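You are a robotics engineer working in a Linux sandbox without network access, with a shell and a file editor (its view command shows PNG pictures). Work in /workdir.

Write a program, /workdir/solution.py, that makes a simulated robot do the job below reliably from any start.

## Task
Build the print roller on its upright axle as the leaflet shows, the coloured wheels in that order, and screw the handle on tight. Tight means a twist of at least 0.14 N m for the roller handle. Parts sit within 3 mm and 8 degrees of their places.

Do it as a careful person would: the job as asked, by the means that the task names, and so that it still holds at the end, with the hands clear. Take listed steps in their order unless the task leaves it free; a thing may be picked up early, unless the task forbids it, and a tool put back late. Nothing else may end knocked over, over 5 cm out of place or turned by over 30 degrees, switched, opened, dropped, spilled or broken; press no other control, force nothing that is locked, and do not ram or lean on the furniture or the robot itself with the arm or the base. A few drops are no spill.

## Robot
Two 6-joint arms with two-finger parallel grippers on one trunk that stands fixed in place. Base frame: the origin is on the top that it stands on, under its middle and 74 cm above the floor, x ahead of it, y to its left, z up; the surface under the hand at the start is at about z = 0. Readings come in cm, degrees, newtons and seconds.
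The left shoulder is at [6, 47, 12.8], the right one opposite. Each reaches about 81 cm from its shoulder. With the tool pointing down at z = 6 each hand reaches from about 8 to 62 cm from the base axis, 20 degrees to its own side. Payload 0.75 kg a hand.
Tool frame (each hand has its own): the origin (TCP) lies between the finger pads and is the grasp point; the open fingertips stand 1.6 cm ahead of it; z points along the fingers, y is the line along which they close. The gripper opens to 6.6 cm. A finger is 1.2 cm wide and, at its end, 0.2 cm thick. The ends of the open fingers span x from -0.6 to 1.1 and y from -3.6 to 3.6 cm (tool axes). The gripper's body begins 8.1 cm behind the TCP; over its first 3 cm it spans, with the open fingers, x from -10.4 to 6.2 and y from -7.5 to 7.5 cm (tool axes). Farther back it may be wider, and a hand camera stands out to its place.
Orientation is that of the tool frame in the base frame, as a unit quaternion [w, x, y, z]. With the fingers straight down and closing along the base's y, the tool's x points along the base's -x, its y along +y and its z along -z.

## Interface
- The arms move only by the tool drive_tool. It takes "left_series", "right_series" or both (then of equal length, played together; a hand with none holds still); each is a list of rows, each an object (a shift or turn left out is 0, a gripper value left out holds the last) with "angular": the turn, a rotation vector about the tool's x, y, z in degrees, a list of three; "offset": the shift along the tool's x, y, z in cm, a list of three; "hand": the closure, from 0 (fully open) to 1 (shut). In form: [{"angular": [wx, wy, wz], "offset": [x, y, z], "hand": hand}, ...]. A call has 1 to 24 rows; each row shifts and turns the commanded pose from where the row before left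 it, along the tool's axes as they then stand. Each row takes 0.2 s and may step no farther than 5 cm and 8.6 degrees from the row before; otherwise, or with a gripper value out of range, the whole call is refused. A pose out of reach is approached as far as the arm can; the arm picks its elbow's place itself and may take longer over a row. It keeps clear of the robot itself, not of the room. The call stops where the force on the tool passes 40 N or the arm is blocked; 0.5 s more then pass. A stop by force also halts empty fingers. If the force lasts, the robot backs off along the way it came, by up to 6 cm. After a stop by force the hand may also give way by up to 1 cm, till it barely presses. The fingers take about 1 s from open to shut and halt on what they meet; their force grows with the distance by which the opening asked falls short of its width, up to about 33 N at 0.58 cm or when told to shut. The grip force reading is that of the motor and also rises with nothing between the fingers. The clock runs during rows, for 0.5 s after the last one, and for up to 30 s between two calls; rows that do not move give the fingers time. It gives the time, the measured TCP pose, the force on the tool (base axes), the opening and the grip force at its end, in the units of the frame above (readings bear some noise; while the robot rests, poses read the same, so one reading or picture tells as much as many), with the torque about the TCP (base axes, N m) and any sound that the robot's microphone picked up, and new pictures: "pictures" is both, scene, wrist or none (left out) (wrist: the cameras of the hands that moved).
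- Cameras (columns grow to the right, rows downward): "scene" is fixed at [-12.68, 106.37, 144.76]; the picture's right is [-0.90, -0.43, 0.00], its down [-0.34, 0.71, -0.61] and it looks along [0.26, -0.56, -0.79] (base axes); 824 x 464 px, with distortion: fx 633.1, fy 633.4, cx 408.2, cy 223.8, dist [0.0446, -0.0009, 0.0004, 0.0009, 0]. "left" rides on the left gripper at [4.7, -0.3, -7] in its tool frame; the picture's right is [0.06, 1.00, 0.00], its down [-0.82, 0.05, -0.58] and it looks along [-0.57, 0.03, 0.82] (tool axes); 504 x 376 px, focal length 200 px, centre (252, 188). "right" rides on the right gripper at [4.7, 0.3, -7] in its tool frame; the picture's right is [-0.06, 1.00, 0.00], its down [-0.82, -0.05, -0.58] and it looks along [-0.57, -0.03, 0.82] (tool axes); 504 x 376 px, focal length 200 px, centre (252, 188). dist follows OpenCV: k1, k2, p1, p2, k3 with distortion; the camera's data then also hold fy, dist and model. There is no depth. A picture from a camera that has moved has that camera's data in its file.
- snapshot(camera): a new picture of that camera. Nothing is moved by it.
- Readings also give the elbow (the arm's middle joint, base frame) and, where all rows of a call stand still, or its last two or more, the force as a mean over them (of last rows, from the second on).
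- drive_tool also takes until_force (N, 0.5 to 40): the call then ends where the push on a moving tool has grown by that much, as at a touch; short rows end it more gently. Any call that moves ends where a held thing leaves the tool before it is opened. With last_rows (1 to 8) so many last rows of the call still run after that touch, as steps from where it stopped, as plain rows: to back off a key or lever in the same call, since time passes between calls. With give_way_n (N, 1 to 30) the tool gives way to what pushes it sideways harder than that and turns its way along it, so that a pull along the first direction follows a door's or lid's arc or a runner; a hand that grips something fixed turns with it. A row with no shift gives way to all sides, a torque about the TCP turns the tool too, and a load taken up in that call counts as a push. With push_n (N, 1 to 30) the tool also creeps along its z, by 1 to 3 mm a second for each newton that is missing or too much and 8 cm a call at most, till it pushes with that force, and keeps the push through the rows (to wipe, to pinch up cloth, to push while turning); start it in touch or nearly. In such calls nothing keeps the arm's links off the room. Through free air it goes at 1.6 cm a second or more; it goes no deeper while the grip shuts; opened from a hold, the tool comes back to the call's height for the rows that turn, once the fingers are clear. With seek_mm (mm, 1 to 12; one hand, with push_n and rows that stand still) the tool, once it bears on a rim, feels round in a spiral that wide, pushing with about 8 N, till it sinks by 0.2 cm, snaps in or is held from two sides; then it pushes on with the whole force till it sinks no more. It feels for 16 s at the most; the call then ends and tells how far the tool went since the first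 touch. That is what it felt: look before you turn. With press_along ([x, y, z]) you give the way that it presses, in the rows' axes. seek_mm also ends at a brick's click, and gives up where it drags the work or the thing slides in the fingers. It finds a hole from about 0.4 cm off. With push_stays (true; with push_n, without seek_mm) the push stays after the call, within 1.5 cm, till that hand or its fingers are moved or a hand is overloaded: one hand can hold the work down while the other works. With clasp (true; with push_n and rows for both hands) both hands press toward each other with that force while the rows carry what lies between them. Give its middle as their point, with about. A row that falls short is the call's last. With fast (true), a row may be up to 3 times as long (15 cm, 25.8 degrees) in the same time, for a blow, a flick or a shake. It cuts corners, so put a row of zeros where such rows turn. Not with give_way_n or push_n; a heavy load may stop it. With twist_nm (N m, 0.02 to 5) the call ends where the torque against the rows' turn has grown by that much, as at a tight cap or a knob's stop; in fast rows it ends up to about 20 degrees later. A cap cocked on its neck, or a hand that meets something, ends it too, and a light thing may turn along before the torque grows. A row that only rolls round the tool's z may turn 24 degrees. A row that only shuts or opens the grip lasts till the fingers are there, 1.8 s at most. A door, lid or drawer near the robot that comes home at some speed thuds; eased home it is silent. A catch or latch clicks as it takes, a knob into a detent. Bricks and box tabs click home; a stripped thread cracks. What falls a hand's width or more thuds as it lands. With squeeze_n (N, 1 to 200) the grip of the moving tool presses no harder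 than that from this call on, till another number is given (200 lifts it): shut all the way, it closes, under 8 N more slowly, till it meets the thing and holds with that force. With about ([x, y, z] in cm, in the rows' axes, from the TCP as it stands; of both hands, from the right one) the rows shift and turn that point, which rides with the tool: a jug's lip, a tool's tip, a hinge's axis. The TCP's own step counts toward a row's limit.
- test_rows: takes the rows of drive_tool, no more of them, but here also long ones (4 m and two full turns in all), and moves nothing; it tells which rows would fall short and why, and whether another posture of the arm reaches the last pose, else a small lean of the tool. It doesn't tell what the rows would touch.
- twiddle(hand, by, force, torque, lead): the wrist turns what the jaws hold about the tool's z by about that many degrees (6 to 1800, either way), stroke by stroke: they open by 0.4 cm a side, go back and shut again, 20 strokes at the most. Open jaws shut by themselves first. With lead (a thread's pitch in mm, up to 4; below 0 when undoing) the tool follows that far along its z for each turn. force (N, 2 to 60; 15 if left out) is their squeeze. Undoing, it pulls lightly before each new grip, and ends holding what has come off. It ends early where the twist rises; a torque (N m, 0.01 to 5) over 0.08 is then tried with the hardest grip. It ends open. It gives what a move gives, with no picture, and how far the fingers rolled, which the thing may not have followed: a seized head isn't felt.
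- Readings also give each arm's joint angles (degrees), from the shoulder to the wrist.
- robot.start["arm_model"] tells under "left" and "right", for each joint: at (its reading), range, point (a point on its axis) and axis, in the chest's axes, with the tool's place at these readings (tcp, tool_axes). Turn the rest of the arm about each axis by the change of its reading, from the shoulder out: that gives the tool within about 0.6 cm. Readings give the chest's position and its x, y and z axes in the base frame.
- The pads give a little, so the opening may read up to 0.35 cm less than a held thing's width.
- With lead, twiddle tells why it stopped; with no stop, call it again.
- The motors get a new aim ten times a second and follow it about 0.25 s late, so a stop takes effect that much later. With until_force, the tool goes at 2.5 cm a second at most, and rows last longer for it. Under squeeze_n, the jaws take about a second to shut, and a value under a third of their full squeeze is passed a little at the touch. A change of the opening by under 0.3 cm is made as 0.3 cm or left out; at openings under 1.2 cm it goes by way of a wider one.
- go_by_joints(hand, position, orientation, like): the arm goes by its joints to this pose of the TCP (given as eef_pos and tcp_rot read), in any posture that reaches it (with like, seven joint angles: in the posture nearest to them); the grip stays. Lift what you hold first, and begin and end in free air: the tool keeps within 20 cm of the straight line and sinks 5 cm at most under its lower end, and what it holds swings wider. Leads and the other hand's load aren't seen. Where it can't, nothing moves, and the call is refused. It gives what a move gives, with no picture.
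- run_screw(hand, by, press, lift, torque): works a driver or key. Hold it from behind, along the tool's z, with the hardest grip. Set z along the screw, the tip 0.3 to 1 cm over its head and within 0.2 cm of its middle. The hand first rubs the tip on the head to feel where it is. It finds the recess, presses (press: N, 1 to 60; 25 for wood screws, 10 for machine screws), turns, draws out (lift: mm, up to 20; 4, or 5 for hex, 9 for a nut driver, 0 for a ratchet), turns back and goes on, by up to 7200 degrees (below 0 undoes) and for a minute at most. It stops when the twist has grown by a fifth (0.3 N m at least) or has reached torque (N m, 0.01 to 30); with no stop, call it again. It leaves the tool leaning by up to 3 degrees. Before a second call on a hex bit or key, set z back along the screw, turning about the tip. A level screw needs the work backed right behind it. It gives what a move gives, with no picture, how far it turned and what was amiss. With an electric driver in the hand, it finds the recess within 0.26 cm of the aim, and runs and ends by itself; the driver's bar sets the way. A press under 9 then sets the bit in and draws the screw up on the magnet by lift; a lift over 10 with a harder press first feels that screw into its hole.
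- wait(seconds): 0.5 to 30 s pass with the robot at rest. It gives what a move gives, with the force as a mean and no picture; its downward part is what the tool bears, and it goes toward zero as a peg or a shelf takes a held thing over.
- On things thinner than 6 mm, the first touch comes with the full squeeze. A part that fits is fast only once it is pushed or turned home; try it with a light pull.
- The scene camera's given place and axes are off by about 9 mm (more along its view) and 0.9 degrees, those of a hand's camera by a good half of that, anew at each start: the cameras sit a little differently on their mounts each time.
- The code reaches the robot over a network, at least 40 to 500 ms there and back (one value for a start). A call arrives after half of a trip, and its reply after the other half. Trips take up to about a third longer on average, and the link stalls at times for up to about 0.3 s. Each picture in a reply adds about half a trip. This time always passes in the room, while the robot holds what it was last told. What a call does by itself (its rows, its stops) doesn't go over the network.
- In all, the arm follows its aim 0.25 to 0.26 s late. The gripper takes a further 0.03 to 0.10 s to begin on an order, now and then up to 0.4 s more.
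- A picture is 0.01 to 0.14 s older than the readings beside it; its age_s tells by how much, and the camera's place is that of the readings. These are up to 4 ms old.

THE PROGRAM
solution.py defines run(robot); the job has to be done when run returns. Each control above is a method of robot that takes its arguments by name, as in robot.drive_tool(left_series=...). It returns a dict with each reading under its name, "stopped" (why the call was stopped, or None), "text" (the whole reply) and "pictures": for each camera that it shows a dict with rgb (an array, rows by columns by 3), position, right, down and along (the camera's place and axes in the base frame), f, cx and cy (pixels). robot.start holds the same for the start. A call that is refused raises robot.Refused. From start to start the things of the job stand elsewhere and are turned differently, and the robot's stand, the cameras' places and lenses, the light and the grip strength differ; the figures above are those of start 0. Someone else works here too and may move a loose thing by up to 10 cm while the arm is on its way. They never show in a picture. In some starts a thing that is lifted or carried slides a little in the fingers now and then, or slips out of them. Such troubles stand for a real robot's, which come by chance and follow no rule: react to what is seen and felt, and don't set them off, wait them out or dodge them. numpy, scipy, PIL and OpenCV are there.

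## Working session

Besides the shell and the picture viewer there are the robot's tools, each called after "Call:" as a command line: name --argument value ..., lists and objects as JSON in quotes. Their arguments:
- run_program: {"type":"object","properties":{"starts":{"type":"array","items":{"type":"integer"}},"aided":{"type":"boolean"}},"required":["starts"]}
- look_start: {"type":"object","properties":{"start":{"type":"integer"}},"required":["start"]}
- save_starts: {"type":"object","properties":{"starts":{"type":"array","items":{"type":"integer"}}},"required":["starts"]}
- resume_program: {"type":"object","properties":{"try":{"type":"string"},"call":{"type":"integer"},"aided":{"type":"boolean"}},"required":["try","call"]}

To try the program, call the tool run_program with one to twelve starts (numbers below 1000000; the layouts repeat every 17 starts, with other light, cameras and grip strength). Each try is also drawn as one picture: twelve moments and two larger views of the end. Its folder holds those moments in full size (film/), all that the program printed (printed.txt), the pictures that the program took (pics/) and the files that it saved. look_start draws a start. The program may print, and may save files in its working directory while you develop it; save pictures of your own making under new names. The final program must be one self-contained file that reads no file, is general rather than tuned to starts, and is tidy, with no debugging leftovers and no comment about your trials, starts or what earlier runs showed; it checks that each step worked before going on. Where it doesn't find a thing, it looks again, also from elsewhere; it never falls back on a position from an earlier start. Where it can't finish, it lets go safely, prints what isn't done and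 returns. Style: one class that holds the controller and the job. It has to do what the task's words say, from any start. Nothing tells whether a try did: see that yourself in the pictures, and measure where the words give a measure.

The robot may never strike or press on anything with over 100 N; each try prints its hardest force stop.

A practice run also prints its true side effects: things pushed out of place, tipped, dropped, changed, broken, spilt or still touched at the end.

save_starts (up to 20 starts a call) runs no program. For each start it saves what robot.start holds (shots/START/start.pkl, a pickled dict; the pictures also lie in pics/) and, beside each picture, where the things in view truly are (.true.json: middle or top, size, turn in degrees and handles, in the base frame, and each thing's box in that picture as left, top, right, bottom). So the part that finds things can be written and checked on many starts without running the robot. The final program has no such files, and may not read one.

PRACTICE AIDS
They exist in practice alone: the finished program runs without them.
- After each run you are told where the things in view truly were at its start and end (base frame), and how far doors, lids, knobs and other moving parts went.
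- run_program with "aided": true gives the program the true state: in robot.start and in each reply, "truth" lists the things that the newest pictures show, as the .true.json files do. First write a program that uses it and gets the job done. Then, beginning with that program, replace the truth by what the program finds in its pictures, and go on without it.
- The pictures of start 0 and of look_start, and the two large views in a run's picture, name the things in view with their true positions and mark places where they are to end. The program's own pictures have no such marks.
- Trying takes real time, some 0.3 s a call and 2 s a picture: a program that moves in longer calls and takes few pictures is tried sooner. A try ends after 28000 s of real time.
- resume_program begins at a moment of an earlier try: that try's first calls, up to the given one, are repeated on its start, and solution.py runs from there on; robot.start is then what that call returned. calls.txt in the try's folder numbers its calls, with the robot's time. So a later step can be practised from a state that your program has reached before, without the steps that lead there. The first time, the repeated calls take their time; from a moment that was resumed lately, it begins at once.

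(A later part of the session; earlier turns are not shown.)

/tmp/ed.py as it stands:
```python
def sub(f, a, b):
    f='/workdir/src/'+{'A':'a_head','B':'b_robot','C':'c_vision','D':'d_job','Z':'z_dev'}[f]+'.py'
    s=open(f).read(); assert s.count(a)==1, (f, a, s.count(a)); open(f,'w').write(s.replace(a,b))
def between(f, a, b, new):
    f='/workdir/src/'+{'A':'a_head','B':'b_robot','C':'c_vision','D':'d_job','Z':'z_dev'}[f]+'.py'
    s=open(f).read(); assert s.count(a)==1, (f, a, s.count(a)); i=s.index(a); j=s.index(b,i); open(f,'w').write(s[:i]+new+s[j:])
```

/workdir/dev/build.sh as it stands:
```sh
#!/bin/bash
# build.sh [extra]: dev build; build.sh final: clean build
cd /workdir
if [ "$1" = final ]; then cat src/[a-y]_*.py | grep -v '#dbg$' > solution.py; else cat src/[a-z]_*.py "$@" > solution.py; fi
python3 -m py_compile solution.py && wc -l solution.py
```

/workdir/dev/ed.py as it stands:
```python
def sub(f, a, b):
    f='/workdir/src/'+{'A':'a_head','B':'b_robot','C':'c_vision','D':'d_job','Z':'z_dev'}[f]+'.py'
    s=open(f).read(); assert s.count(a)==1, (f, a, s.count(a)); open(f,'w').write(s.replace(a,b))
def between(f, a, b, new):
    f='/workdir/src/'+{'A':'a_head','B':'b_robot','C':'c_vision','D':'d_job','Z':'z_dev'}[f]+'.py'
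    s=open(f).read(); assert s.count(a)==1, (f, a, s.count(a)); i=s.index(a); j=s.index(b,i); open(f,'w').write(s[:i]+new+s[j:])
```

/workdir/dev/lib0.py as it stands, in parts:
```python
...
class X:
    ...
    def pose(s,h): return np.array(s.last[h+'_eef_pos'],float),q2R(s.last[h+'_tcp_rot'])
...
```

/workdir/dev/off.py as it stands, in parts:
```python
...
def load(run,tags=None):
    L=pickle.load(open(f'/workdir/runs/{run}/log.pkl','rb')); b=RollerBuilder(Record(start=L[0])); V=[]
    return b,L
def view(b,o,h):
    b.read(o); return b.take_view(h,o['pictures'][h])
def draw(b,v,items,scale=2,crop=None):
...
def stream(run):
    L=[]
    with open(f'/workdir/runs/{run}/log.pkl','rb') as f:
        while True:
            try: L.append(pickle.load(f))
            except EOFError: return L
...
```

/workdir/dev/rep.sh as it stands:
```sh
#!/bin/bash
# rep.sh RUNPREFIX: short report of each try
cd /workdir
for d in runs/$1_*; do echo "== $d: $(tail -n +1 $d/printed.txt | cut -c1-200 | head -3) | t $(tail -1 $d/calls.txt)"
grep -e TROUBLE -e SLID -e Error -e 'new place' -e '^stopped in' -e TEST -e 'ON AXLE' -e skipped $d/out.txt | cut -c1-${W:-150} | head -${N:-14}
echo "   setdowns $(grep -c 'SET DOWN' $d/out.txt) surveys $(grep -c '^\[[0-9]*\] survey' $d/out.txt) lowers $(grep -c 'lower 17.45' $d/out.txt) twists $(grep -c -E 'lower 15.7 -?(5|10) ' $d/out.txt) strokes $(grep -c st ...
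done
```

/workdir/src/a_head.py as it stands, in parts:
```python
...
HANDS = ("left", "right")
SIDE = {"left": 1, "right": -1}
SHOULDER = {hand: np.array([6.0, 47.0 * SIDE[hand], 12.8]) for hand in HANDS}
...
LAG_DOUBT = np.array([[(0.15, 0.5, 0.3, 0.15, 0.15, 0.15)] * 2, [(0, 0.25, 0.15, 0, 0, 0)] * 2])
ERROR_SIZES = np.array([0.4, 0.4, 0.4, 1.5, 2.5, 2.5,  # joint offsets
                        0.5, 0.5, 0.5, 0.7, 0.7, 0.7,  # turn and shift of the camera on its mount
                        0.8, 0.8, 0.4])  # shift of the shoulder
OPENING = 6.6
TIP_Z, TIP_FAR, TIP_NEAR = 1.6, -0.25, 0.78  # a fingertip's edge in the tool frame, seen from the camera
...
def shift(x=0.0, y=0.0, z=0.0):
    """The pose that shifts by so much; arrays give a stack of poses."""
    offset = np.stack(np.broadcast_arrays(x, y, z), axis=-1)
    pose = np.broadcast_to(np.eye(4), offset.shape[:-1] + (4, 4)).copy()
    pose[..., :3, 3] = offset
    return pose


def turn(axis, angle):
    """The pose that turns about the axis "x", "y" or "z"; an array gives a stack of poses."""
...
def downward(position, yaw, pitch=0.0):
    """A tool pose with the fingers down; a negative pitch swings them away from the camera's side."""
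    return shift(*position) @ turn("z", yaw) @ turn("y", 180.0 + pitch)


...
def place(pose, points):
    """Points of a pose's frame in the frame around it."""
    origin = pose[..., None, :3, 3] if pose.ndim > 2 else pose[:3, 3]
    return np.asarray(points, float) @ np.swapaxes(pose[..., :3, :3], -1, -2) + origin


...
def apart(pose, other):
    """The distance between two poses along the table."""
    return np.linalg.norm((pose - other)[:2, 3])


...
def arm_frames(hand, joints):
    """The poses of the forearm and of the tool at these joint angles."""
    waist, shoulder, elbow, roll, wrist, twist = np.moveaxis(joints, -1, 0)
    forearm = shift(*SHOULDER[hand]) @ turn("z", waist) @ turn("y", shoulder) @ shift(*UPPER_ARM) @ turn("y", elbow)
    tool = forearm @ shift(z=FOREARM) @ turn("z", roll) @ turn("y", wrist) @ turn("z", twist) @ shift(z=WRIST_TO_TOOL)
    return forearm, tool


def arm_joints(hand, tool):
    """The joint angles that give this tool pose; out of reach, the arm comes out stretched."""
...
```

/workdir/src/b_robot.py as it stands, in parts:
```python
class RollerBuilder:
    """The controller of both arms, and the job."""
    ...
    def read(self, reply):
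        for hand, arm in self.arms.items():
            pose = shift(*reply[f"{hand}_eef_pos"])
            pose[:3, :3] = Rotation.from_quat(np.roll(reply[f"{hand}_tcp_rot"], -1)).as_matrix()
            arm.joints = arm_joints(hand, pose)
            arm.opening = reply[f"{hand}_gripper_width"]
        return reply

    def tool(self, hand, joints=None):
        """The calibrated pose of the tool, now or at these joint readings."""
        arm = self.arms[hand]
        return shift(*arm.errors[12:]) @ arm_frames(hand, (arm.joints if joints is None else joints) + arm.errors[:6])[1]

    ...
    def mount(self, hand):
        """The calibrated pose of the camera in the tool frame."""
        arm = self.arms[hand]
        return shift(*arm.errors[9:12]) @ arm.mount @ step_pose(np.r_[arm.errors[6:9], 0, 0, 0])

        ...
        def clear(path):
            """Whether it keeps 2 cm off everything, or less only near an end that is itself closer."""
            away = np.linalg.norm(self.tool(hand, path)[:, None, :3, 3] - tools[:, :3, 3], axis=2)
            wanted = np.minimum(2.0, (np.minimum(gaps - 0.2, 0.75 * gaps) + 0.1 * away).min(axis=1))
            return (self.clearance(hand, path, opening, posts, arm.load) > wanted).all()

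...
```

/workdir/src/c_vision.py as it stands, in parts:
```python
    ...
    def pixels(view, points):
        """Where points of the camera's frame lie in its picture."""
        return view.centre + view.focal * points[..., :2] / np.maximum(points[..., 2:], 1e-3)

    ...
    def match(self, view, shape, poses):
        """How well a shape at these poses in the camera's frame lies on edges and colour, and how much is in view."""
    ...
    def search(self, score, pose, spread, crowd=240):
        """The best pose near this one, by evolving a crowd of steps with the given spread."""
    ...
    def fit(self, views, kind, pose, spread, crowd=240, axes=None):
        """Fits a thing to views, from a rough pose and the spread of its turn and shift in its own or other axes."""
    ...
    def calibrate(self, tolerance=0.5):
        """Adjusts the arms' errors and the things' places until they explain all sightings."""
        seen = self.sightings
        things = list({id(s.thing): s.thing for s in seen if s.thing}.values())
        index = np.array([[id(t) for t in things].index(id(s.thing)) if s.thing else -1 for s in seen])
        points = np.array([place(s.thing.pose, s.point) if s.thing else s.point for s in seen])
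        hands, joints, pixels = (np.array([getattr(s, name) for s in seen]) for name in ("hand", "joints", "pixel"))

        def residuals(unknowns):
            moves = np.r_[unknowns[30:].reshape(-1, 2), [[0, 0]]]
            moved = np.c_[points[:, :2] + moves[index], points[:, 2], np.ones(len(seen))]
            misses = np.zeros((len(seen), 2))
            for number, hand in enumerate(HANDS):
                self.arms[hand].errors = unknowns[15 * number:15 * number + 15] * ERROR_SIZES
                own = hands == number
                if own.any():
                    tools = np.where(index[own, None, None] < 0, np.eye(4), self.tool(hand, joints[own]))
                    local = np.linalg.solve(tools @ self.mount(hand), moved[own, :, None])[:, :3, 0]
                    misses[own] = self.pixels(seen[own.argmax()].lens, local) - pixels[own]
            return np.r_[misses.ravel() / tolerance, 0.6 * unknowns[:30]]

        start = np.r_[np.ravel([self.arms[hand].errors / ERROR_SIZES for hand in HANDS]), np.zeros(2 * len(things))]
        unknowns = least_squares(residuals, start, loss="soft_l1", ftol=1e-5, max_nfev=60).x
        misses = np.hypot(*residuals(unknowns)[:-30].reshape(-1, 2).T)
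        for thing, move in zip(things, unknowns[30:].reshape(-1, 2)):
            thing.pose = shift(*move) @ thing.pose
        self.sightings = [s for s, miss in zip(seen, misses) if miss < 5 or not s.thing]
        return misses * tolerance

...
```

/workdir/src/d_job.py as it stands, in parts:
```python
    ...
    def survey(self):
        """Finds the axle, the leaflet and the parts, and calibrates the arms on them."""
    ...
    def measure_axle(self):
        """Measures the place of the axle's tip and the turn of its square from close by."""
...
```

```bash
cd /workdir; cat > /tmp/a.py <<'E'
import sys,glob,re,json; sys.path.insert(0,'/workdir/dev')
from off import *
seen=set(); OUT={}
for d in sorted(glob.glob('runs/022_*')+glob.glob('runs/019_*')+glob.glob('runs/024_*')+glob.glob('runs/018_*')):
    n=int(d.split('start')[1]); lay=n%17
    try: s=pickle.load(open(d+'/state_discs.pkl','rb'))
    except Exception: continue
    if lay in seen or len(s['arms']['left'].errors)!=15: continue
    seen.add(lay)
    b=RollerBuilder.__new__(RollerBuilder); vars(b).update(s)
    T=[t for f in glob.glob(f'shots/{lay}/pics/*.true.json') for t in json.load(open(f))['things'] if t['name']!='leaflet']
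    TP=np.array([t['centre'][:2] for t in T])
    for h,hand in enumerate(HANDS):
        S=[];P=[]
        for g in b.sightings:
            if g.hand!=h: continue
            if g.thing is None: S.append(g);P.append(np.r_[g.point,1]);continue
            p=place(g.thing.pose,g.point); k=np.linalg.norm(TP-p[:2],axis=1)
            if k.min()<1.5: S.append(g);P.append(np.r_[TP[k.argmin()],p[2],1])
        P=np.array(P);J=np.array([g.joints for g in S]);U=np.array([g.pixel for g in S]);own=np.array([g.thing is None for g in S])
        arm=b.arms[hand]
        def res(x,sizes):
            e=x*sizes; arm.errors=e[:15]
            tools=b.tool(hand,J)
            tools=shift(*SHOULDER[hand])@turn('x',e[15])@turn('y',e[16])@shift(*-SHOULDER[hand])@tools
            tools=np.where(own[:,None,None],np.eye(4),tools)
            loc=np.linalg.solve(tools@b.mount(hand),P[:,:,None])[:,:3,0]
            return np.r_[(b.pixels(S[0].lens,loc)-U).ravel()/.7,.6*x]
        for name,sizes in (('joint',[2,1,1,3,3,3,.5,.5,.5,.7,.7,.7,0,0,0,0,0]),('shift',[2,1,1,3,3,3,.5,.5,.5,.7,.7,.7,1,1,.5,0,0]),('tilt',[2,1,1,3,3,3,.5,.5,.5,.7,.7,.7,1,1,.5,1,1])):
            sizes=np.array(sizes,float)
            r=least_squares(res,np.zeros(17),args=(sizes,),loss='soft_l1')
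            OUT.setdefault(name,[]).append(np.r_[r.x*sizes,np.median(abs(r.fun[:-17]))*.7,r.cost])
            if name=='shift': print(lay,hand[0],len(S),OUT[name][-1][[0,1,2,3,4,5,12,13,14,17]])
for k,v in OUT.items(): print(k,'\n mean',np.mean(v,0),'\n sd  ',np.std(v,0))
E
python3 /tmp/a.py
```

```text
10 l 32 [ 0.58 -0.1  -0.13 -1.4   0.48  4.1   0.02  0.03 -0.14  0.17]
10 r 33 [-0.18 -0.02  0.05  1.33  2.09  0.09  0.88 -0.24 -0.03  0.17]
12 l 28 [-0.61  1.41 -0.8   1.67  1.9  -0.79  0.62  0.05  0.31  0.28]
12 r 31 [ 0.26  0.21  0.06 -1.04 -0.64  1.3  -0.2   0.12 -0.02  0.29]
13 l 43 [-0.31  0.11  0.23  0.91  1.04  1.25  0.5  -0.06 -0.04  0.23]
13 r 31 [-0.54 -0.12  0.08  1.58  1.43  3.58  0.53 -0.08  0.1   0.21]
14 l 33 [ 0.18  0.12  0.21 -0.8   0.59 -1.44  0.42  0.11  0.1   0.17]
14 r 37 [-0.59 -0.45  0.61  1.78 -0.53 -4.41  0.12 -0.15  0.02  0.17]
15 l 39 [ 0.66  0.06  0.66 -2.56 -2.91 -1.33 -0.6   0.27  0.1   0.22]
15 r 28 [ 0.14  0.01  0.   -0.77  0.82  1.66  0.18  0.03 -0.06  0.15]
16 l 35 [-0.01 -0.08  0.35 -0.01 -2.21  3.21 -0.56  0.01 -0.02  0.21]
16 r 24 [-0.37  0.18 -0.27  1.32 -0.1  -0.99 -0.05 -0.11  0.    0.11]
0 l 42 [ 0.34  0.27 -0.02 -1.06  3.54 -0.8   1.23  0.1   0.02  0.15]
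0 r 24 [ 0.35  0.28 -0.09 -0.67  0.91  1.78  0.46  0.06 -0.01  0.2 ]
6 l 38 [-0.4   0.3  -0.31  1.54  1.34 -1.69  0.36 -0.11 -0.12  0.18]
6 r 25 [ 0.1   0.14  0.01 -0.83  0.37  1.67  0.03  0.09  0.04  0.1 ]
8 l 38 [ 0.19 -0.14  0.34 -0.6  -0.74  2.85 -0.08 -0.02 -0.02  0.28]
8 r 24 [-0.16  0.23 -0.22  0.69 -0.75  1.6  -0.28 -0.1  -0.09  0.23]
9 l 37 [ 0.07  0.05  0.3   0.01  0.28 -0.42  0.26 -0.03 -0.08  0.17]
9 r 24 [ 0.86  0.13 -0.4  -3.33 -2.27 -1.88 -1.1   0.27 -0.17  0.22]
7 l 32 [-1.18  0.76 -0.85  3.69 -0.99  1.06 -0.7  -0.27 -0.11  0.24]
7 r 26 [ 0.45  0.73 -0.48 -1.9  -0.21  5.2  -0.2   0.14  0.04  0.2 ]
11 l 30 [ 1.03  0.74 -0.94 -3.95  3.5  -1.82  1.01  0.65  0.03  0.24]
11 r 39 [ 0.07  0.34 -0.41  0.03 -0.32  0.48 -0.19 -0.06 -0.11  0.16]
1 l 35 [-0.03  0.06 -0.06  0.09  0.03  0.17 -0.05 -0.04 -0.06  0.16]
1 r 33 [ 1.21  0.4  -0.18 -3.5   3.85  0.95  1.3   0.08 -0.26  0.24]
2 l 40 [-0.28  0.05 -0.36  1.11  1.49 -3.34  0.3  -0.07 -0.23  0.18]
2 r 25 [ 0.38  0.99 -0.27 -0.47 -2.24  5.29 -0.59 -0.11  0.39  0.22]
3 l 40 [ 1.15 -0.13 -0.01 -3.65 -0.62  0.81 -0.2   0.35  0.    0.21]
3 r 24 [-0.08 -0.01  0.15  0.13 -0.98  1.04 -0.21 -0.01  0.03  0.17]
4 l 34 [-0.17  0.11 -0.23  0.31  0.03 -0.36 -0.    0.05 -0.18  0.23]
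4 r 32 [ 0.14  0.17 -0.15 -0.35  0.01  0.3  -0.02 -0.04 -0.05  0.15]
5 l 38 [-1.15  0.11  0.09  3.66 -1.18  3.17 -0.34 -0.26 -0.11  0.15]
5 r 22 [ 0.21 -0.57  0.28 -1.37  1.17 -0.94  0.26  0.12 -0.21  0.21]
joint 
 mean [ 0.09  0.21 -0.04 -0.22  0.15  0.63  0.17  0.01 -0.04 -0.09  0.03  0.01  0.    0.    0.    0.    0.    0.35 24.96] 
 sd   [ 0.83  0.49  0.6   1.75  1.46  2.17  0.36  0.29  0.34  0.4   0.26  0.57  0.    0.    0.    0.    0.    0.16 21.49]
shift 
 mean [ 0.07  0.19 -0.08 -0.25  0.24  0.63  0.19  0.01 -0.04 -0.1   0.04  0.02  0.09  0.02 -0.03  0.    0.    0.2   7.38] 
 sd   [0.55 0.38 0.36 1.83 1.59 2.21 0.32 0.27 0.35 0.41 0.27 0.57 0.53 0.18 0.13 0.   0.   0.05 3.4 ]
tilt 
 mean [ 0.07  0.17 -0.06 -0.25  0.23  0.63  0.18  0.01 -0.04 -0.1   0.03  0.02  0.09  0.03 -0.04 -0.01 -0.06  0.18  6.26] 
 sd   [0.55 0.36 0.37 1.82 1.6  2.2  0.32 0.27 0.35 0.41 0.27 0.57 0.54 0.18 0.11 0.2  0.24 0.04 3.13]
```

```bash
cd /workdir; cat >> /tmp/a.py <<'E'
pickle.dump(OUT,open('/tmp/out.pkl','wb'))
E
python3 /tmp/a.py >/dev/null; cat > /tmp/b.py <<'E'
import sys; sys.path.insert(0,'/workdir/dev')
from off import *
E=np.array(pickle.load(open('/tmp/out.pkl','rb'))['shift'])
def err(p):
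    out=[]
    for i,e in enumerate(E):
        hand=HANDS[i%2]
        t=downward((p[0],p[1]*SIDE[hand],p[2]),0,p[3]); j=arm_joints(hand,t)
        out.append((shift(*e[12:15])@arm_frames(hand,j+e[:6])[1]-t)[:3,3])
    return np.array(out)
for p in [(30,20,10,0),(26,0,20,0),(30,28,25,0),(40,47,10,0),(15,15,2,0),(40,10,2,0)]: print(p,err(p).std(0),err(p).mean(0))
r=least_squares(lambda p:err(p).ravel(),(30,20,10,0)); print(r.x,err(r.x).std(0))
print(np.corrcoef(E[:,[0,1,2,3,4,5,12,13,14]].T))
E
python3 /tmp/b.py
```

```text
(30, 20, 10, 0) [0.23 0.42 0.1 ] [ 0.08  0.02 -0.09]
(26, 0, 20, 0) [0.31 0.54 0.16] [ 0.08  0.04 -0.14]
(30, 28, 25, 0) [0.24 0.36 0.1 ] [ 0.1  -0.   -0.07]
(40, 47, 10, 0) [0.12 0.13 0.1 ] [ 0.05 -0.02 -0.08]
(15, 15, 2, 0) [0.39 0.56 0.1 ] [ 0.09  0.04 -0.09]
(40, 10, 2, 0) [0.17 0.43 0.16] [ 0.05  0.03 -0.14]
[25.99 47.71 -3.11  1.8 ] [0.12 0.07 0.09]
[[ 1.   -0.03  0.01 -0.98  0.12  0.04  0.12  0.78 -0.04]
 [-0.03  1.   -0.76  0.04  0.14  0.18  0.06  0.1   0.49]
 [ 0.01 -0.76  1.   -0.01 -0.29 -0.02 -0.07 -0.15 -0.01]
 [-0.98  0.04 -0.01  1.   -0.1   0.   -0.09 -0.86  0.04]
 [ 0.12  0.14 -0.29 -0.1   1.   -0.25  0.95  0.17 -0.18]
 [ 0.04  0.18 -0.02  0.   -0.25  1.   -0.24 -0.18  0.25]
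 [ 0.12  0.06 -0.07 -0.09  0.95 -0.24  1.    0.13 -0.04]
 [ 0.78  0.1  -0.15 -0.86  0.17 -0.18  0.13  1.    0.08]
 [-0.04  0.49 -0.01  0.04 -0.18  0.25 -0.04  0.08  1.  ]]
```

```bash
cd /workdir; cat > dev/replay.py <<'E'
"""replay.py RUN...: survey and measure_axle on logged pictures, then the shaft's offset in the later views"""
import sys,glob,re,json; sys.path.insert(0,'/workdir/dev')
from off import *
import off
SEEN=[]
off.say=lambda *a: SEEN.append(a) if "seen" in str(a[0]) else 0
def replay(run):
    SEEN.clear()
    L=stream(run); b=RollerBuilder(Record(start=L[0])); byn={x['n']:x for x in L[1:]}
    txt=open(f'/workdir/runs/{run}/out.txt').read().split('\n')
    num=lambda l:int(re.match(r'\[(\d+)',l)[1])
    ns=[0]+[num(l) for l in txt if '] survey' in l]; n1=num([l for l in txt if re.search(r'\] shaft \d',l)][0])
    get=lambda a,z:[view(b,byn[n],list(byn[n]['pictures'])[0]) for n in range(a+1,z+1) if byn[n].get('pictures')]
    rounds=iter(zip(ns,ns[1:]))
    b.look_round=lambda offset:get(*next(rounds,(0,0)))
    b.survey()
    V=get(ns[-1],n1)
    b.tour=lambda hand,st:[v for v in V if v.hand==hand]
    b.measure_axle()
    lay=int(run.split('start')[1])%17
    TP=np.array([t['centre'][:2] for f in glob.glob(f'/workdir/shots/{lay}/pics/*.true.json') for t in json.load(open(f))['things'] if t['name']!='leaflet'])
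    off_=[np.linalg.norm(TP-p.pose[:2,3],axis=1).min() for p in [b.axle]+b.parts]
    m=[np.mean([a[4] for a in SEEN if a[1]==h],0) for h in HANDS]
    S=[view(b,byn[num(l)],list(byn[num(l)]['pictures'])[0]) for l in txt if 'SEATED' in l][:4]
    print('%-12s parts %d true: axle %.2f parts %.2f max %.2f | hands differ %.2f | later'%(run,len(b.parts),off_[0],np.mean(off_[1:]),np.max(off_[1:]),np.linalg.norm(m[0]-m[1])),np.array([apart(b.fit([v],'shaft',b.axle.pose,(0,0,0,.25,.25,0),600).pose,b.axle.pose) for v in S]),flush=True)
for run in sys.argv[1:]: replay(run)
E
cat > dev/replayall.sh <<'E'
cd /workdir
(python3 dev/replay.py 024_start28 024_start11 024_start45 022_start12 022_start18 022_start19 022_start20 022_start21 >/tmp/o0 & python3 dev/replay.py 022_start22 022_start34 022_start42 022_start47 022_start50 022_start6 019_start7 019_start15 019_start10 > /tmp/o1; wait); cat /tmp/o0 /tmp/o1
E
bash dev/replayall.sh; cp -r src /tmp/src_before; cat > /tmp/e.py <<'E'
import sys; sys.path.insert(0,'/workdir/dev')
from ed import *
sub('A','''ERROR_SIZES = np.array([0.4, 0.4, 0.4, 1.5, 2.5, 2.5,  # joint offsets''','''ERROR_SIZES = np.array([0.6, 0.4, 0.4, 1.8, 2.0, 2.5,  # joint offsets''')
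sub('A','''                        0.8, 0.8, 0.4])  # shift of the shoulder
''','''                        0.6, 0.25, 0.2])  # shift of the shoulder
STRAIGHT_AHEAD = np.array([0.0, 10, 122, 0, 48, 0])  # joints at which the errors together hardly shift the fingers
''')
sub('C','''            misses = np.zeros((len(seen), 2))
''','''            misses, drifts = np.zeros((len(seen), 2)), []
''')
sub('C','''                own = hands == number
''','''                drifts += list((self.tool(hand, STRAIGHT_AHEAD) - arm_frames(hand, STRAIGHT_AHEAD)[1])[:3, 3] / 0.2)
                own = hands == number
''')
sub('C','''0.6 * unknowns[:30]]''','''0.6 * unknowns[:30], drifts]''')
sub('C','''residuals(unknowns)[:-30]''','''residuals(unknowns)[:2 * len(seen)]''')
E
python3 /tmp/e.py; python3 -c "
import sys; sys.path.insert(0,'dev')
from off import *
print(arm_frames('left',STRAIGHT_AHEAD)[1], arm_joints('left',downward((32,47,4),0)))"; bash dev/replayall.sh
```

```text
024_start28  parts 9 true: axle 0.67 parts 0.61 max 0.84 | hands differ 0.68 | later [0.08 0.03 0.05 0.02]
024_start11  parts 9 true: axle 0.56 parts 0.48 max 0.72 | hands differ 0.57 | later [0.06 0.03 0.05 0.06]
024_start45  parts 9 true: axle 0.64 parts 0.57 max 0.93 | hands differ 0.39 | later [0.03 0.01 0.02 0.06]
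022_start12  parts 9 true: axle 0.21 parts 0.30 max 0.46 | hands differ 0.24 | later [0.01 0.03 0.07 0.03]
022_start18  parts 9 true: axle 0.69 parts 0.68 max 1.05 | hands differ 0.09 | later [0.02 0.01 0.01 0.03]
022_start19  parts 9 true: axle 0.18 parts 0.20 max 0.27 | hands differ 0.30 | later [0.05 0.04 0.03 0.04]
022_start20  parts 9 true: axle 0.44 parts 0.47 max 0.59 | hands differ 0.13 | later [0.04 0.05 0.03 0.09]
022_start21  parts 9 true: axle 0.14 parts 0.15 max 0.19 | hands differ 0.07 | later [0.02 0.03 0.05 0.03]
022_start22  parts 9 true: axle 0.23 parts 0.29 max 0.42 | hands differ 0.14 | later [0.02 0.04 0.05 0.04]
022_start34  parts 9 true: axle 0.84 parts 0.82 max 0.92 | hands differ 0.19 | later [0.07 0.08 0.05 0.05]
022_start42  parts 9 true: axle 0.29 parts 0.23 max 0.34 | hands differ 0.08 | later [0.04 0.06 0.07 0.03]
022_start47  parts 9 true: axle 0.53 parts 0.58 max 0.93 | hands differ 0.18 | later [0.05 0.06 0.03 0.04]
022_start50  parts 9 true: axle 0.37 parts 2.24 max 17.19 | hands differ 0.15 | later [0.03 0.05 0.07 0.04]
022_start6   parts 9 true: axle 0.27 parts 0.35 max 0.41 | hands differ 0.06 | later [0.02 0.01 0.02 0.02]
019_start7   parts 9 true: axle 0.61 parts 0.49 max 0.57 | hands differ 0.31 | later [0.03 0.06 0.09 0.05]
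019_start15  parts 9 true: axle 0.39 parts 0.41 max 0.52 | hands differ 0.10 | later [0.04 0.04 0.06 0.05]
019_start10  parts 9 true: axle 0.39 parts 0.33 max 0.44 | hands differ 0.08 | later [0.04 0.02 0.04 0.01]
[[-1.    0.    0.   39.41]
 [ 0.    1.    0.   47.  ]
 [-0.    0.   -1.    1.26]
 [ 0.    0.    0.    1.  ]] [  0.    -5.66 135.64   0.    50.02   0.  ]
024_start28  parts 9 true: axle 0.10 parts 0.13 max 0.22 | hands differ 0.41 | later [0.05 0.02 0.03 0.04]
024_start11  parts 9 true: axle 0.11 parts 0.16 max 0.26 | hands differ 0.36 | later [0.05 0.03 0.05 0.05]
024_start45  parts 9 true: axle 0.14 parts 0.16 max 0.37 | hands differ 0.21 | later [0.03 0.02 0.01 0.03]
022_start12  parts 9 true: axle 0.03 parts 0.10 max 0.24 | hands differ 0.08 | later [0.02 0.04 0.08 0.04]
022_start18  parts 9 true: axle 0.12 parts 0.09 max 0.14 | hands differ 0.16 | later [0.02 0.02 0.01 0.04]
022_start19  parts 9 true: axle 0.08 parts 0.11 max 0.16 | hands differ 0.30 | later [0.06 0.04 0.03 0.04]
022_start20  parts 9 true: axle 0.18 parts 0.17 max 0.22 | hands differ 0.03 | later [0.04 0.06 0.02 0.07]
022_start21  parts 9 true: axle 0.02 parts 0.07 max 0.14 | hands differ 0.13 | later [0.03 0.04 0.04 0.03]
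022_start22  parts 9 true: axle 0.14 parts 0.18 max 0.23 | hands differ 0.31 | later [0.04 0.04 0.04 0.05]
022_start34  parts 9 true: axle 0.17 parts 0.15 max 0.20 | hands differ 0.08 | later [0.06 0.08 0.04 0.04]
022_start42  parts 9 true: axle 0.11 parts 0.11 max 0.23 | hands differ 0.07 | later [0.05 0.07 0.04 0.01]
022_start47  parts 9 true: axle 0.15 parts 0.13 max 0.21 | hands differ 0.15 | later [0.05 0.06 0.02 0.04]
022_start50  parts 9 true: axle 0.02 parts 1.99 max 17.46 | hands differ 0.18 | later [0.03 0.05 0.07 0.04]
022_start6   parts 9 true: axle 0.03 parts 0.06 max 0.09 | hands differ 0.04 | later [0.02 0.01 0.02 0.02]
019_start7   parts 9 true: axle 0.16 parts 0.12 max 0.18 | hands differ 0.34 | later [0.06 0.06 0.09 0.03]
019_start15  parts 9 true: axle 0.05 parts 0.08 max 0.14 | hands differ 0.11 | later [0.04 0.05 0.06 0.05]
019_start10  parts 9 true: axle 0.01 parts 0.09 max 0.14 | hands differ 0.12 | later [0.05 0.03 0.04 0.01]
```

```bash
cd /workdir; N=30 dev/rep.sh 022 | grep -A8 start50; python3 - <<'E'
import sys,glob,json; sys.path.insert(0,'/workdir/dev')
from off import *
s=pickle.load(open('runs/022_start50/state_axle.pkl','rb'))
for p in s['parts']: print(p.kind,p.pose[:3,3],round(p.fit.edges,2),round(p.fit.colour,2))
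print({(t['name'],*t['centre']) for f in glob.glob('/workdir/shots/16/pics/*.true.json') for t in json.load(open(f))['things']})
E
dev/build.sh
```

```text
== runs/022_start50: The roller is built and its handle is tight. | t 361 895.6 s drive_tool
[68]   again 0.69 0.94 1.0 change [ 0.18 -0.15  0.5   0.06  0.   -0.45] SLID
[68] TROUBLE the yellow wheel has moved in the fingers
[86] TROUBLE the yellow wheel is not seen on the stack
[89] ON AXLE yellow wheel 0.61 0.82 1.0 [ 0.    0.    0.95 -0.02 -0.09  0.02]
   setdowns 1 surveys 1 lowers 9 twists 0 strokes 5 [361] cpu 26.08
== runs/022_start6: The roller is built and its handle is tight. | t 351 777.2 s drive_tool
[59] TROUBLE the yellow wheel is not where it was
[73] new place yellow wheel [ 23.3 -11.5   0.8] 0.8 0.94
yellow wheel [ 40.72 -29.74   0.8 ] 0.83 0.94
green wheel [38.38 27.61  0.8 ] 0.77 0.94
red wheel [20.89 -5.96  0.8 ] 0.78 0.94
purple wheel [34.63 -5.86  0.8 ] 0.78 0.94
spacer [24.46 11.8   0.45] 0.83 0.94
spacer [13.64 29.64  0.45] 0.81 0.94
spacer [28.08 39.56  0.45] 0.84 0.94
end disc [30.51 18.73  0.45] 0.57 0.94
handle [ 55.75 -23.69   1.28] 0.68 0.95
{('diamond print wheel', 34.3, -5.9, 0.8), ('roller axle', 31.0, 8.0, 9.6), ('end disc', 30.2, 18.7, 0.5), ('spacer', 24.1, 11.8, 0.5), ('bar print wheel', 20.5, -6.0, 0.8), ('spacer', 27.8, 39.4, 0.5), ('leaflet', 60.9, 31.5, 13.3), ('roller handle', 55.3, -23.8, 1.3), ('dot print wheel', 40.3, -29.8, 0.8), ('leaf print wheel', 38.1, 27.5, 0.8)}
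1539 solution.py
```

Call:
run_program --starts '[45,28,62,21,47,50,79,24]'

```text
start 45: the program ran to its end; ended at 929 s after 360 calls; force stops 0; side effects: none; picture: runs/025_start45/film.png
truly, at the start (base frame, cm): dot print wheel middle [21.3, 2.3, 0.8], turned -100.0 degrees; spacer middle [5.0, 13.9, 0.5], turned -169.0 degrees; leaf print wheel middle [36.0, -2.9, 0.8], turned 140.0 degrees; spacer middle [25.5, 20.8, 0.5], turned -172.0 degrees; bar print wheel middle [36.1, -17.7, 0.8], turned 19.0 degrees; spacer middle [27.9, 7.7, 0.5], turned -177.0 degrees; diamond print wheel middle [10.7, -5.3, 0.8], turned -147.0 degrees; end disc middle [9.8, -33.9, 0.5], turned 141.0 degrees; roller handle middle [11.8, -15.2, 1.3], turned 133.0 degrees; roller axle middle [26.0, -7.0, 9.6], turned -90.0 degrees; leaflet middle [58.0, 8.4, 13.3], turned -74.0 degrees
truly, at the end (base frame, cm): dot print wheel middle [26.0, -7.0, 7.9], turned -95.0 degrees; spacer middle [26.0, -7.0, 14.1], turned -95.0 degrees; leaf print wheel middle [26.0, -7.0, 10.4], turned 84.0 degrees; bar print wheel middle [26.0, -7.0, 12.9], turned 85.0 degrees; diamond print wheel middle [26.0, -7.0, 15.3], turned 87.0 degrees; end disc middle [26.0, -7.0, 16.6], turned -94.0 degrees; roller handle middle [26.0, -7.0, 19.9], turned 148.0 degrees; roller axle middle [26.0, -7.0, 9.6], turned -94.0 degrees
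The roller is built and its handle is tight.

start 28: the program ran to its end; ended at 778 s after 372 calls; force stops 0; side effects: none; picture: runs/025_start28/film.png
truly, at the start (base frame, cm): dot print wheel middle [21.3, 2.3, 0.8], turned -100.0 degrees; spacer middle [5.0, 13.9, 0.5], turned -169.0 degrees; leaf print wheel middle [36.0, -2.9, 0.8], turned 140.0 degrees; spacer middle [25.5, 20.8, 0.5], turned -172.0 degrees; bar print wheel middle [36.1, -17.7, 0.8], turned 19.0 degrees; spacer middle [27.9, 7.7, 0.5], turned -177.0 degrees; diamond print wheel middle [10.7, -5.3, 0.8], turned -147.0 degrees; end disc middle [9.8, -33.9, 0.5], turned 141.0 degrees; roller handle middle [11.8, -15.2, 1.3], turned 133.0 degrees; roller axle middle [26.0, -7.0, 9.6], turned -90.0 degrees; leaflet middle [58.0, 8.4, 13.3], turned -74.0 degrees
truly, at the end (base frame, cm): leaf print wheel middle [26.0, -7.0, 10.4], turned 176.0 degrees; roller handle middle [26.0, -7.0, 19.9], turned 88.0 degrees
The roller is built and its handle is tight.

start 62: the program ran to its end; ended at 783 s after 364 calls; force stops 0; side effects: none; picture: runs/025_start62/film.png
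truly, at the start (base frame, cm): dot print wheel middle [21.3, 2.3, 0.8], turned -100.0 degrees; spacer middle [5.0, 13.9, 0.5], turned -169.0 degrees; leaf print wheel middle [36.0, -2.9, 0.8], turned 140.0 degrees; spacer middle [25.5, 20.8, 0.5], turned -172.0 degrees; bar print wheel middle [36.1, -17.7, 0.8], turned 19.0 degrees; spacer middle [27.9, 7.7, 0.5], turned -177.0 degrees; diamond print wheel middle [10.7, -5.3, 0.8], turned -147.0 degrees; end disc middle [9.8, -33.9, 0.5], turned 141.0 degrees; roller handle middle [11.8, -15.2, 1.3], turned 133.0 degrees; roller axle middle [26.0, -7.0, 9.6], turned -90.0 degrees
truly, at the end (base frame, cm): dot print wheel middle [26.0, -7.0, 7.9], turned -94.0 degrees; spacer middle [26.0, -7.0, 14.1], turned -95.0 degrees; leaf print wheel middle [26.0, -7.0, 10.4], turned 85.0 degrees; spacer middle [26.0, -7.0, 11.6], turned -95.0 degrees; bar print wheel middle [26.0, -7.0, 12.9], turned 87.0 degrees; diamond print wheel middle [26.0, -7.0, 15.3], turned 84.0 degrees; end disc middle [26.0, -7.0, 16.6], turned -95.0 degrees; roller handle middle [26.0, -7.0, 19.9], turned 87.0 degrees; roller axle middle [26.0, -7.0, 9.6], turned -94.0 degrees
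The roller is built and its handle is tight.

start 21: the program ran to its end; ended at 808 s after 387 calls; force stops 0; side effects: none; picture: runs/025_start21/film.png
truly, at the start (base frame, cm): dot print wheel middle [24.8, -28.0, 0.8], turned 70.0 degrees; spacer middle [19.6, 27.2, 0.5], turned -158.0 degrees; leaf print wheel middle [25.9, 16.3, 0.8], turned 74.0 degrees; spacer middle [44.2, 10.3, 0.5], turned -10.0 degrees; bar print wheel middle [12.9, 5.7, 0.8], turned -133.0 degrees; spacer middle [27.9, 32.1, 0.5], turned 132.0 degrees; diamond print wheel middle [31.3, -5.3, 0.8], turned -66.0 degrees; end disc middle [25.8, -19.9, 0.5], turned -107.0 degrees; roller handle middle [20.3, -3.8, 1.3], turned 82.0 degrees; roller axle middle [26.0, 8.0, 9.6], turned -90.0 degrees; leaflet middle [59.8, 21.8, 13.3], turned -86.0 degrees
truly, at the end (base frame, cm): dot print wheel middle [26.0, 8.0, 7.9], turned -94.0 degrees; leaf print wheel middle [26.0, 8.0, 10.4], turned 85.0 degrees; spacer middle [26.0, 8.0, 9.1], turned 176.0 degrees; bar print wheel middle [26.0, 8.0, 12.9], turned -95.0 degrees; spacer middle [26.0, 8.0, 11.6], turned 178.0 degrees; diamond print wheel middle [26.0, 8.0, 15.3], turned -95.0 degrees; end disc middle [26.0, 8.0, 16.6], turned 177.0 degrees; roller handle middle [26.0, 8.0, 19.9], turned -35.0 degrees; roller axle middle [26.0, 8.0, 9.6], turned -94.0 degrees; leaflet middle [59.8, 21.8, 13.3], turned -86.0 degrees
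The roller is built and its handle is tight.

start 47: the program ran to its end; ended at 848 s after 392 calls; force stops 0; side effects: none; picture: runs/025_start47/film.png
truly, at the start (base frame, cm): dot print wheel middle [13.3, -25.0, 0.8], turned -62.0 degrees; spacer middle [26.3, 1.2, 0.5], turned 102.0 degrees; leaf print wheel middle [38.6, 7.3, 0.8], turned -97.0 degrees; spacer middle [37.6, 16.4, 0.5], turned -19.0 degrees; bar print wheel middle [13.9, 5.6, 0.8], turned -32.0 degrees; spacer middle [41.7, 42.3, 0.5], turned 44.0 degrees; diamond print wheel middle [32.3, 24.8, 0.8], turned 26.0 degrees; end disc middle [32.7, -18.4, 0.5], turned -74.0 degrees; roller handle middle [49.0, 3.0, 1.3], turned -53.0 degrees; roller axle middle [31.0, 8.0, 9.6], turned -90.0 degrees; leaflet middle [57.2, 31.6, 13.3], turned -93.0 degrees
truly, at the end (base frame, cm): dot print wheel middle [31.0, 8.0, 7.9], turned 176.0 degrees; leaf print wheel middle [31.0, 8.0, 10.4], turned -5.0 degrees; bar print wheel middle [31.0, 8.0, 12.9], turned 87.0 degrees; diamond print wheel middle [31.0, 8.0, 15.3], turned -5.0 degrees; end disc middle [31.0, 8.0, 16.6], turned 173.0 degrees; roller handle middle [31.0, 8.0, 19.9], turned -94.0 degrees; leaflet middle [57.2, 31.6, 13.3], turned -93.0 degrees; roller axle middle [31.0, 8.0, 9.6], turned -94.0 degrees
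The roller is built and its handle is tight.

start 50: the program ran to its end; ended at 949 s after 377 calls; force stops 0; side effects: none; picture: runs/025_start50/film.png
truly, at the start (base frame, cm): dot print wheel middle [40.3, -29.8, 0.8], turned -20.0 degrees; spacer middle [13.3, 29.6, 0.5], turned -148.0 degrees; leaf print wheel middle [38.1, 27.5, 0.8], turned 125.0 degrees; spacer middle [24.1, 11.8, 0.5], turned -25.0 degrees; bar print wheel middle [20.5, -6.0, 0.8], turned 88.0 degrees; spacer middle [27.8, 39.4, 0.5], turned 122.0 degrees; diamond print wheel middle [34.3, -5.9, 0.8], turned -59.0 degrees; end disc middle [30.2, 18.7, 0.5], turned -65.0 degrees; roller handle middle [55.3, -23.8, 1.3], turned -148.0 degrees; roller axle middle [31.0, 8.0, 9.6], turned -90.0 degrees
truly, at the end (base frame, cm): dot print wheel middle [31.0, 8.0, 7.9], turned -94.0 degrees; leaf print wheel middle [31.0, 8.0, 10.4], turned 85.0 degrees; bar print wheel middle [31.0, 8.0, 12.9], turned 175.0 degrees; diamond print wheel middle [31.0, 8.0, 15.3], turned -94.0 degrees; end disc middle [31.0, 8.0, 16.6], turned 176.0 degrees; roller handle middle [31.0, 8.0, 19.9], turned 86.0 degrees; leaflet middle [60.9, 31.5, 13.3], turned -91.0 degrees; roller axle middle [31.0, 8.0, 9.6], turned -93.0 degrees
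The roller is built and its handle is tight.

start 79: the program ran to its end; ended at 810 s after 369 calls; force stops 0; side effects: none; picture: runs/025_start79/film.png
truly, at the start (base frame, cm): dot print wheel middle [21.3, 2.3, 0.8], turned -100.0 degrees; spacer middle [5.0, 13.9, 0.5], turned -169.0 degrees; leaf print wheel middle [36.0, -2.9, 0.8], turned 140.0 degrees; spacer middle [25.5, 20.8, 0.5], turned -172.0 degrees; bar print wheel middle [36.1, -17.7, 0.8], turned 19.0 degrees; spacer middle [27.9, 7.7, 0.5], turned -177.0 degrees; diamond print wheel middle [10.7, -5.3, 0.8], turned -147.0 degrees; end disc middle [9.8, -33.9, 0.5], turned 141.0 degrees; roller handle middle [11.8, -15.2, 1.3], turned 133.0 degrees; roller axle middle [26.0, -7.0, 9.6], turned -90.0 degrees
truly, at the end (base frame, cm): dot print wheel middle [26.0, -7.0, 7.9], turned -96.0 degrees; spacer middle [26.0, -7.0, 14.1], turned -94.0 degrees; leaf print wheel middle [26.0, -7.0, 10.4], turned 85.0 degrees; bar print wheel middle [26.0, -7.0, 12.9], turned 86.0 degrees; diamond print wheel middle [26.0, -7.0, 15.3], turned 86.0 degrees; end disc middle [26.0, -7.0, 16.6], turned -96.0 degrees; roller handle middle [26.0, -7.0, 19.9], turned 147.0 degrees; roller axle middle [26.0, -7.0, 9.6], turned -94.0 degrees
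The roller is built and its handle is tight.

start 24: the program ran to its end; ended at 781 s after 323 calls; force stops 0; side effects: none; picture: runs/025_start24/film.png
truly, at the start (base frame, cm): dot print wheel middle [22.6, 12.7, 0.8], turned -112.0 degrees; spacer middle [22.9, 21.9, 0.5], turned -36.0 degrees; leaf print wheel middle [46.8, 55.7, 0.8], turned 83.0 degrees; spacer middle [31.0, 25.5, 0.5], turned -134.0 degrees; bar print wheel middle [29.0, 2.7, 0.8], turned -66.0 degrees; spacer middle [23.7, 51.7, 0.5], turned 30.0 degrees; diamond print wheel middle [38.5, 10.2, 0.8], turned 29.0 degrees; end disc middle [47.7, -8.6, 0.5], turned -90.0 degrees; roller handle middle [34.9, -19.6, 1.3], turned 80.0 degrees; roller axle middle [31.0, 13.0, 9.6], turned -90.0 degrees; leaflet middle [61.6, 31.3, 13.3], turned -89.0 degrees
truly, at the end (base frame, cm): dot print wheel middle [31.0, 13.0, 7.9], turned 85.0 degrees; spacer middle [31.0, 13.0, 11.6], turned -93.0 degrees; leaf print wheel middle [31.0, 13.0, 10.4], turned -4.0 degrees; spacer middle [31.0, 13.0, 9.1], turned -94.0 degrees; bar print wheel middle [31.0, 13.0, 12.9], turned 87.0 degrees; spacer middle [31.0, 13.0, 14.1], turned 174.0 degrees; diamond print wheel middle [31.0, 13.0, 15.3], turned 176.0 degrees; end disc middle [31.0, 13.0, 16.6], turned -4.0 degrees; roller handle middle [31.0, 13.0, 19.9], turned 88.0 degrees; roller axle middle [31.0, 13.0, 9.6], turned -94.0 degrees; leaflet middle [61.6, 31.3, 13.3], turned -89.0 degrees
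The roller is built and its handle is tight.
```

```bash
cd /workdir; dev/rep.sh 025; cat runs/025_*/out.txt | grep '] height' | awk '{print $3}' | sort -n | tr '\n' ' '; echo; grep -h tighten runs/025_start28/out.txt | head -20; grep -h -e '^\[[0-9]*\] handle' runs/025_*/out.txt | tail -8
```

```text
== runs/025_start21: The roller is built and its handle is tight. | t 387 808.1 s drive_tool
   setdowns 2 surveys 1 lowers 9 twists 2 strokes 5 [387] cpu 30.62
== runs/025_start24: The roller is built and its handle is tight. | t 323 780.9 s drive_tool
[225]   again 0.64 0.95 1.0 change [-0.34 -0.29  8.45  0.01 -0.04  0.01] SLID
[225] TROUBLE the handle has moved in the fingers
[248]   again 0.67 0.95 1.0 change [-2.01  1.07 -0.    0.    0.02 -0.31] SLID
[248] TROUBLE the handle has moved in the fingers
   setdowns 2 surveys 1 lowers 9 twists 0 strokes 5 [323] cpu 29.79
== runs/025_start28: The roller is built and its handle is tight. | t 372 778.0 s drive_tool
[200] TEST right hand would fall short: row 17 (row 17: the arm would meet the robot's body; short by 3.7 cm and 0.0 degrees; no clear posture reaches
[201] TEST right hand would fall short: row 13 (row 13: the arm would meet the robot's body; short by 3.8 cm and 0.0 degrees; no clear posture reaches
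[202] TEST right hand would fall short: row 17 (row 17: the arm would meet the robot's body; short by 3.9 cm and 0.0 degrees; no clear posture reaches
[203] TEST right hand would fall short: row 12 (row 12: the arm would meet the robot's body; short by 4.5 cm and 0.0 degrees; no clear posture reaches
[204] TEST right hand would fall short: row 12 (row 12: the arm would meet the robot's body; short by 4.2 cm and 0.0 degrees; no clear posture reaches
[205] TEST right hand would fall short: row 13 (row 13: the arm would meet the robot's body; short by 3.9 cm and 0.0 degrees; no clear posture reaches
   setdowns 3 surveys 1 lowers 9 twists 0 strokes 5 [372] cpu 34.13
== runs/025_start45: The roller is built and its handle is tight. | t 360 928.3 s drive_tool
[196] TEST right hand would fall short: row 14 (row 14: the arm would meet the robot's body; short by 3.5 cm and 0.0 degrees; no clear posture reaches
[197] TEST right hand would fall short: row 14 (row 14: the arm would meet the robot's body; short by 3.5 cm and 0.0 degrees; no clear posture reaches
[198] TEST right hand would fall short: row 14 (row 14: the arm would meet the robot's body; short by 3.5 cm and 0.0 degrees; no clear posture reaches
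[199] TEST right hand would fall short: row 14 (row 14: the arm would meet the robot's body; short by 3.2 cm and 0.0 degrees; no clear posture reaches
[200] TEST right hand would fall short: row 14 (row 14: the arm would meet the robot's body; short by 3.5 cm and 0.0 degrees; no clear posture reaches
[201] TEST right hand would fall short: row 14 (row 14: the arm would meet the robot's body; short by 3.4 cm and 0.0 degrees; no clear posture reaches
[202] TEST right hand would fall short: row 17 (row 17: the arm would meet the robot's body; short by 5.2 cm and 0.0 degrees; no clear posture reaches
[203] TEST right hand would fall short: row 17 (row 17: the arm would meet the robot's body; short by 5.2 cm and 0.0 degrees; no clear posture reaches
[204] TEST right hand would fall short: row 17 (row 17: the arm would meet the robot's body; short by 5.2 cm and 0.0 degrees; no clear posture reaches
[205] TEST right hand would fall short: row 12 (row 12: the arm would meet the robot's body; short by 5.1 cm and 0.0 degrees; no clear posture reaches
[206] TEST right hand would fall short: row 17 (row 17: the arm would meet the robot's body; short by 5.2 cm and 0.0 degrees; no clear posture reaches
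[207] TEST right hand would fall short: row 13 (row 13: the arm would meet the robot's body; short by 5.1 cm and 0.0 degrees; no clear posture reaches
   setdowns 3 surveys 1 lowers 9 twists 0 strokes 5 [360] cpu 32.36
== runs/025_start47: The roller is built and its handle is tight. | t 392 847.5 s drive_tool
[228] TROUBLE the fingers met something over the handle
[236] new place handle [49.16  3.05  1.28] 0.73 0.95
   setdowns 2 surveys 1 lowers 9 twists 2 strokes 5 [392] cpu 33.22
== runs/025_start50: The roller is built and its handle is tight. | t 377 948.6 s drive_tool
[80] TROUBLE the yellow wheel is not seen on the stack
[83] ON AXLE yellow wheel 0.63 0.82 1.0 [ 0.    0.    3.75 -0.02 -0.08  0.02]
[135]   again 0.67 0.94 1.0 change [ 0.27  0.72  1.33  0.05  0.06 -0.27] SLID
[135] TROUBLE the spacer has moved in the fingers
stopped in row 17 (left hand): the held thing left the tool; the commanded pose is now the measured one
[218] TROUBLE the left arm was stopped
[222] ON AXLE end disc 0.37 0.32 1.0 [ 0.    0.   18.02 -0.02 -0.05  0.21]
[225] new place end disc [27.59 14.13  0.45] 0.56 0.94
   setdowns 2 surveys 1 lowers 9 twists 0 strokes 5 [377] cpu 33.04
== runs/025_start62: The roller is built and its handle is tight. | t 364 783.0 s drive_tool
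[199] TEST right hand would fall short: row 12 (row 12: the arm would meet the robot's body; short by 5.2 cm and 0.0 degrees; no clear posture reaches
[200] TEST right hand would fall short: row 13 (row 13: the arm would meet the robot's body; short by 5.2 cm and 0.0 degrees; no clear posture reaches
[201] TEST right hand would fall short: row 17 (row 17: the arm would meet the robot's body; short by 5.3 cm and 0.0 degrees; no clear posture reaches
[202] TEST right hand would fall short: row 12 (row 12: the arm would meet the robot's body; short by 5.3 cm and 0.0 degrees; no clear posture reaches
[203] TEST right hand would fall short: row 13 (row 13: the arm would meet the robot's body; short by 5.2 cm and 0.0 degrees; no clear posture reaches
[204] TEST right hand would fall short: row 13 (row 13: the arm would meet the robot's body; short by 5.3 cm and 0.0 degrees; no clear posture reaches
[205] TEST right hand would fall short: row 14 (row 14: the arm would meet the robot's body; short by 4.0 cm and 0.0 degrees; no clear posture reaches
[206] TEST right hand would fall short: row 14 (row 14: the arm would meet the robot's body; short by 4.0 cm and 0.0 degrees; no clear posture reaches
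[207] TEST right hand would fall short: row 14 (row 14: the arm would meet the robot's body; short by 4.0 cm and 0.0 degrees; no clear posture reaches
[208] TEST right hand would fall short: row 15 (row 15: the arm would meet the robot's body; short by 3.6 cm and 0.0 degrees; no clear posture reaches
[209] TEST right hand would fall short: row 14 (row 14: the arm would meet the robot's body; short by 4.0 cm and 0.0 degrees; no clear posture reaches
[210] TEST right hand would fall short: row 15 (row 15: the arm would meet the robot's body; short by 3.6 cm and 0.0 degrees; no clear posture reaches
   setdowns 3 surveys 1 lowers 10 twists 0 strokes 5 [364] cpu 32.58
== runs/025_start79: The roller is built and its handle is tight. | t 369 809.6 s drive_tool
stopped in row 5 (right hand): the held thing left the tool; the commanded pose is now the measured one
[76] TROUBLE the right arm was stopped
[80] new place spacer [26.14  7.39  0.45] 0.84 0.94
[204] TEST right hand would fall short: row 12 (row 12: the arm would meet the robot's body; short by 3.7 cm and 0.0 degrees; no clear posture reaches
[205] TEST right hand would fall short: row 12 (row 12: the arm would meet the robot's body; short by 3.7 cm and 0.0 degrees; no clear posture reaches
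[206] TEST right hand would fall short: row 17 (row 17: the arm would meet the robot's body; short by 3.7 cm and 0.0 degrees; no clear posture reaches
[207] TEST right hand would fall short: row 12 (row 12: the arm would meet the robot's body; short by 3.7 cm and 0.0 degrees; no clear posture reaches
[208] TEST right hand would fall short: row 12 (row 12: the arm would meet the robot's body; short by 4.2 cm and 0.0 degrees; no clear posture reaches
[209] TEST right hand would fall short: row 12 (row 12: the arm would meet the robot's body; short by 3.5 cm and 0.0 degrees; no clear posture reaches
[277]   again 0.7 0.89 1.0 change [ 0.    0.01  6.2  -0.01 -0.04  0.02] SLID
[277] TROUBLE the handle has moved in the fingers
   setdowns 4 surveys 1 lowers 9 twists 0 strokes 5 [369] cpu 35.91
-0.15 -0.15 -0.11 -0.09 -0.07 -0.07 -0.07 -0.06 -0.05 -0.04 -0.04 -0.04 -0.04 -0.02 -0.02 -0.02 -0.01 -0.01 -0.01 -0.0 0.0 0.01 0.01 0.01 0.01 0.02 0.02 0.02 0.03 0.03 0.03 0.03 0.03 0.04 0.04 0.04 0.04 0.04 0.05 0.05 0.05 0.05 0.06 0.06 0.07 0.07 0.07 0.07 0.08 0.08 0.08 0.08 0.08 0.08 0.09 0.09 0.09 0.09 0.09 0.09 0.09 0.09 0.1 0.1 0.1 0.1 0.1 0.1 0.1 0.11 0.11 0.11 0.11 0.11 0.11 0.12 0.12 0.12 0.13 0.13 0.13 0.13 0.14 0.14 0.15 0.15 0.15 0.15 0.16 0.16 0.18 0.19 0.19 0.21 
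[353]    tighten 111.21 0.01 2.53
[354]    tighten 112.74 0.16 2.53
[355]    tighten 114.48 0.25 2.53
[356]    tighten 116.55 0.26 2.53
[357]    tighten 118.59 0.25 2.53
[358]    tighten 120.49 0.3 2.53
[359]    tighten 122.39 0.24 2.53
[360]    tighten 124.15 0.24 2.53
[361]    tighten 126.16 0.33 2.53
[362]    tighten 127.92 0.43 2.53
[341] handle 0.73 0.95 1.0 [ 0.    0.    4.34 -0.06 -0.04  0.06]
[359] handle 0.77 0.95 1.0 [ 0.    0.   -3.35 -0.02 -0.01 -0.  ]
[309] handle 0.73 0.95 1.0 [0.   0.   1.82 0.   0.01 0.35]
[318] handle 0.73 0.95 1.0 [ 0.    0.    3.28 -0.02  0.01  0.26]
[327] handle 0.71 0.95 1.0 [ 0.    0.    3.87 -0.02 -0.01  0.19]
[337] handle 0.72 0.95 1.0 [ 0.    0.    4.47 -0.03  0.    0.08]
[346] handle 0.72 0.95 1.0 [ 0.    0.    4.94 -0.01  0.02  0.03]
[364] handle 0.76 0.95 1.0 [ 0.    0.   -3.77  0.07 -0.01 -0.09]
```

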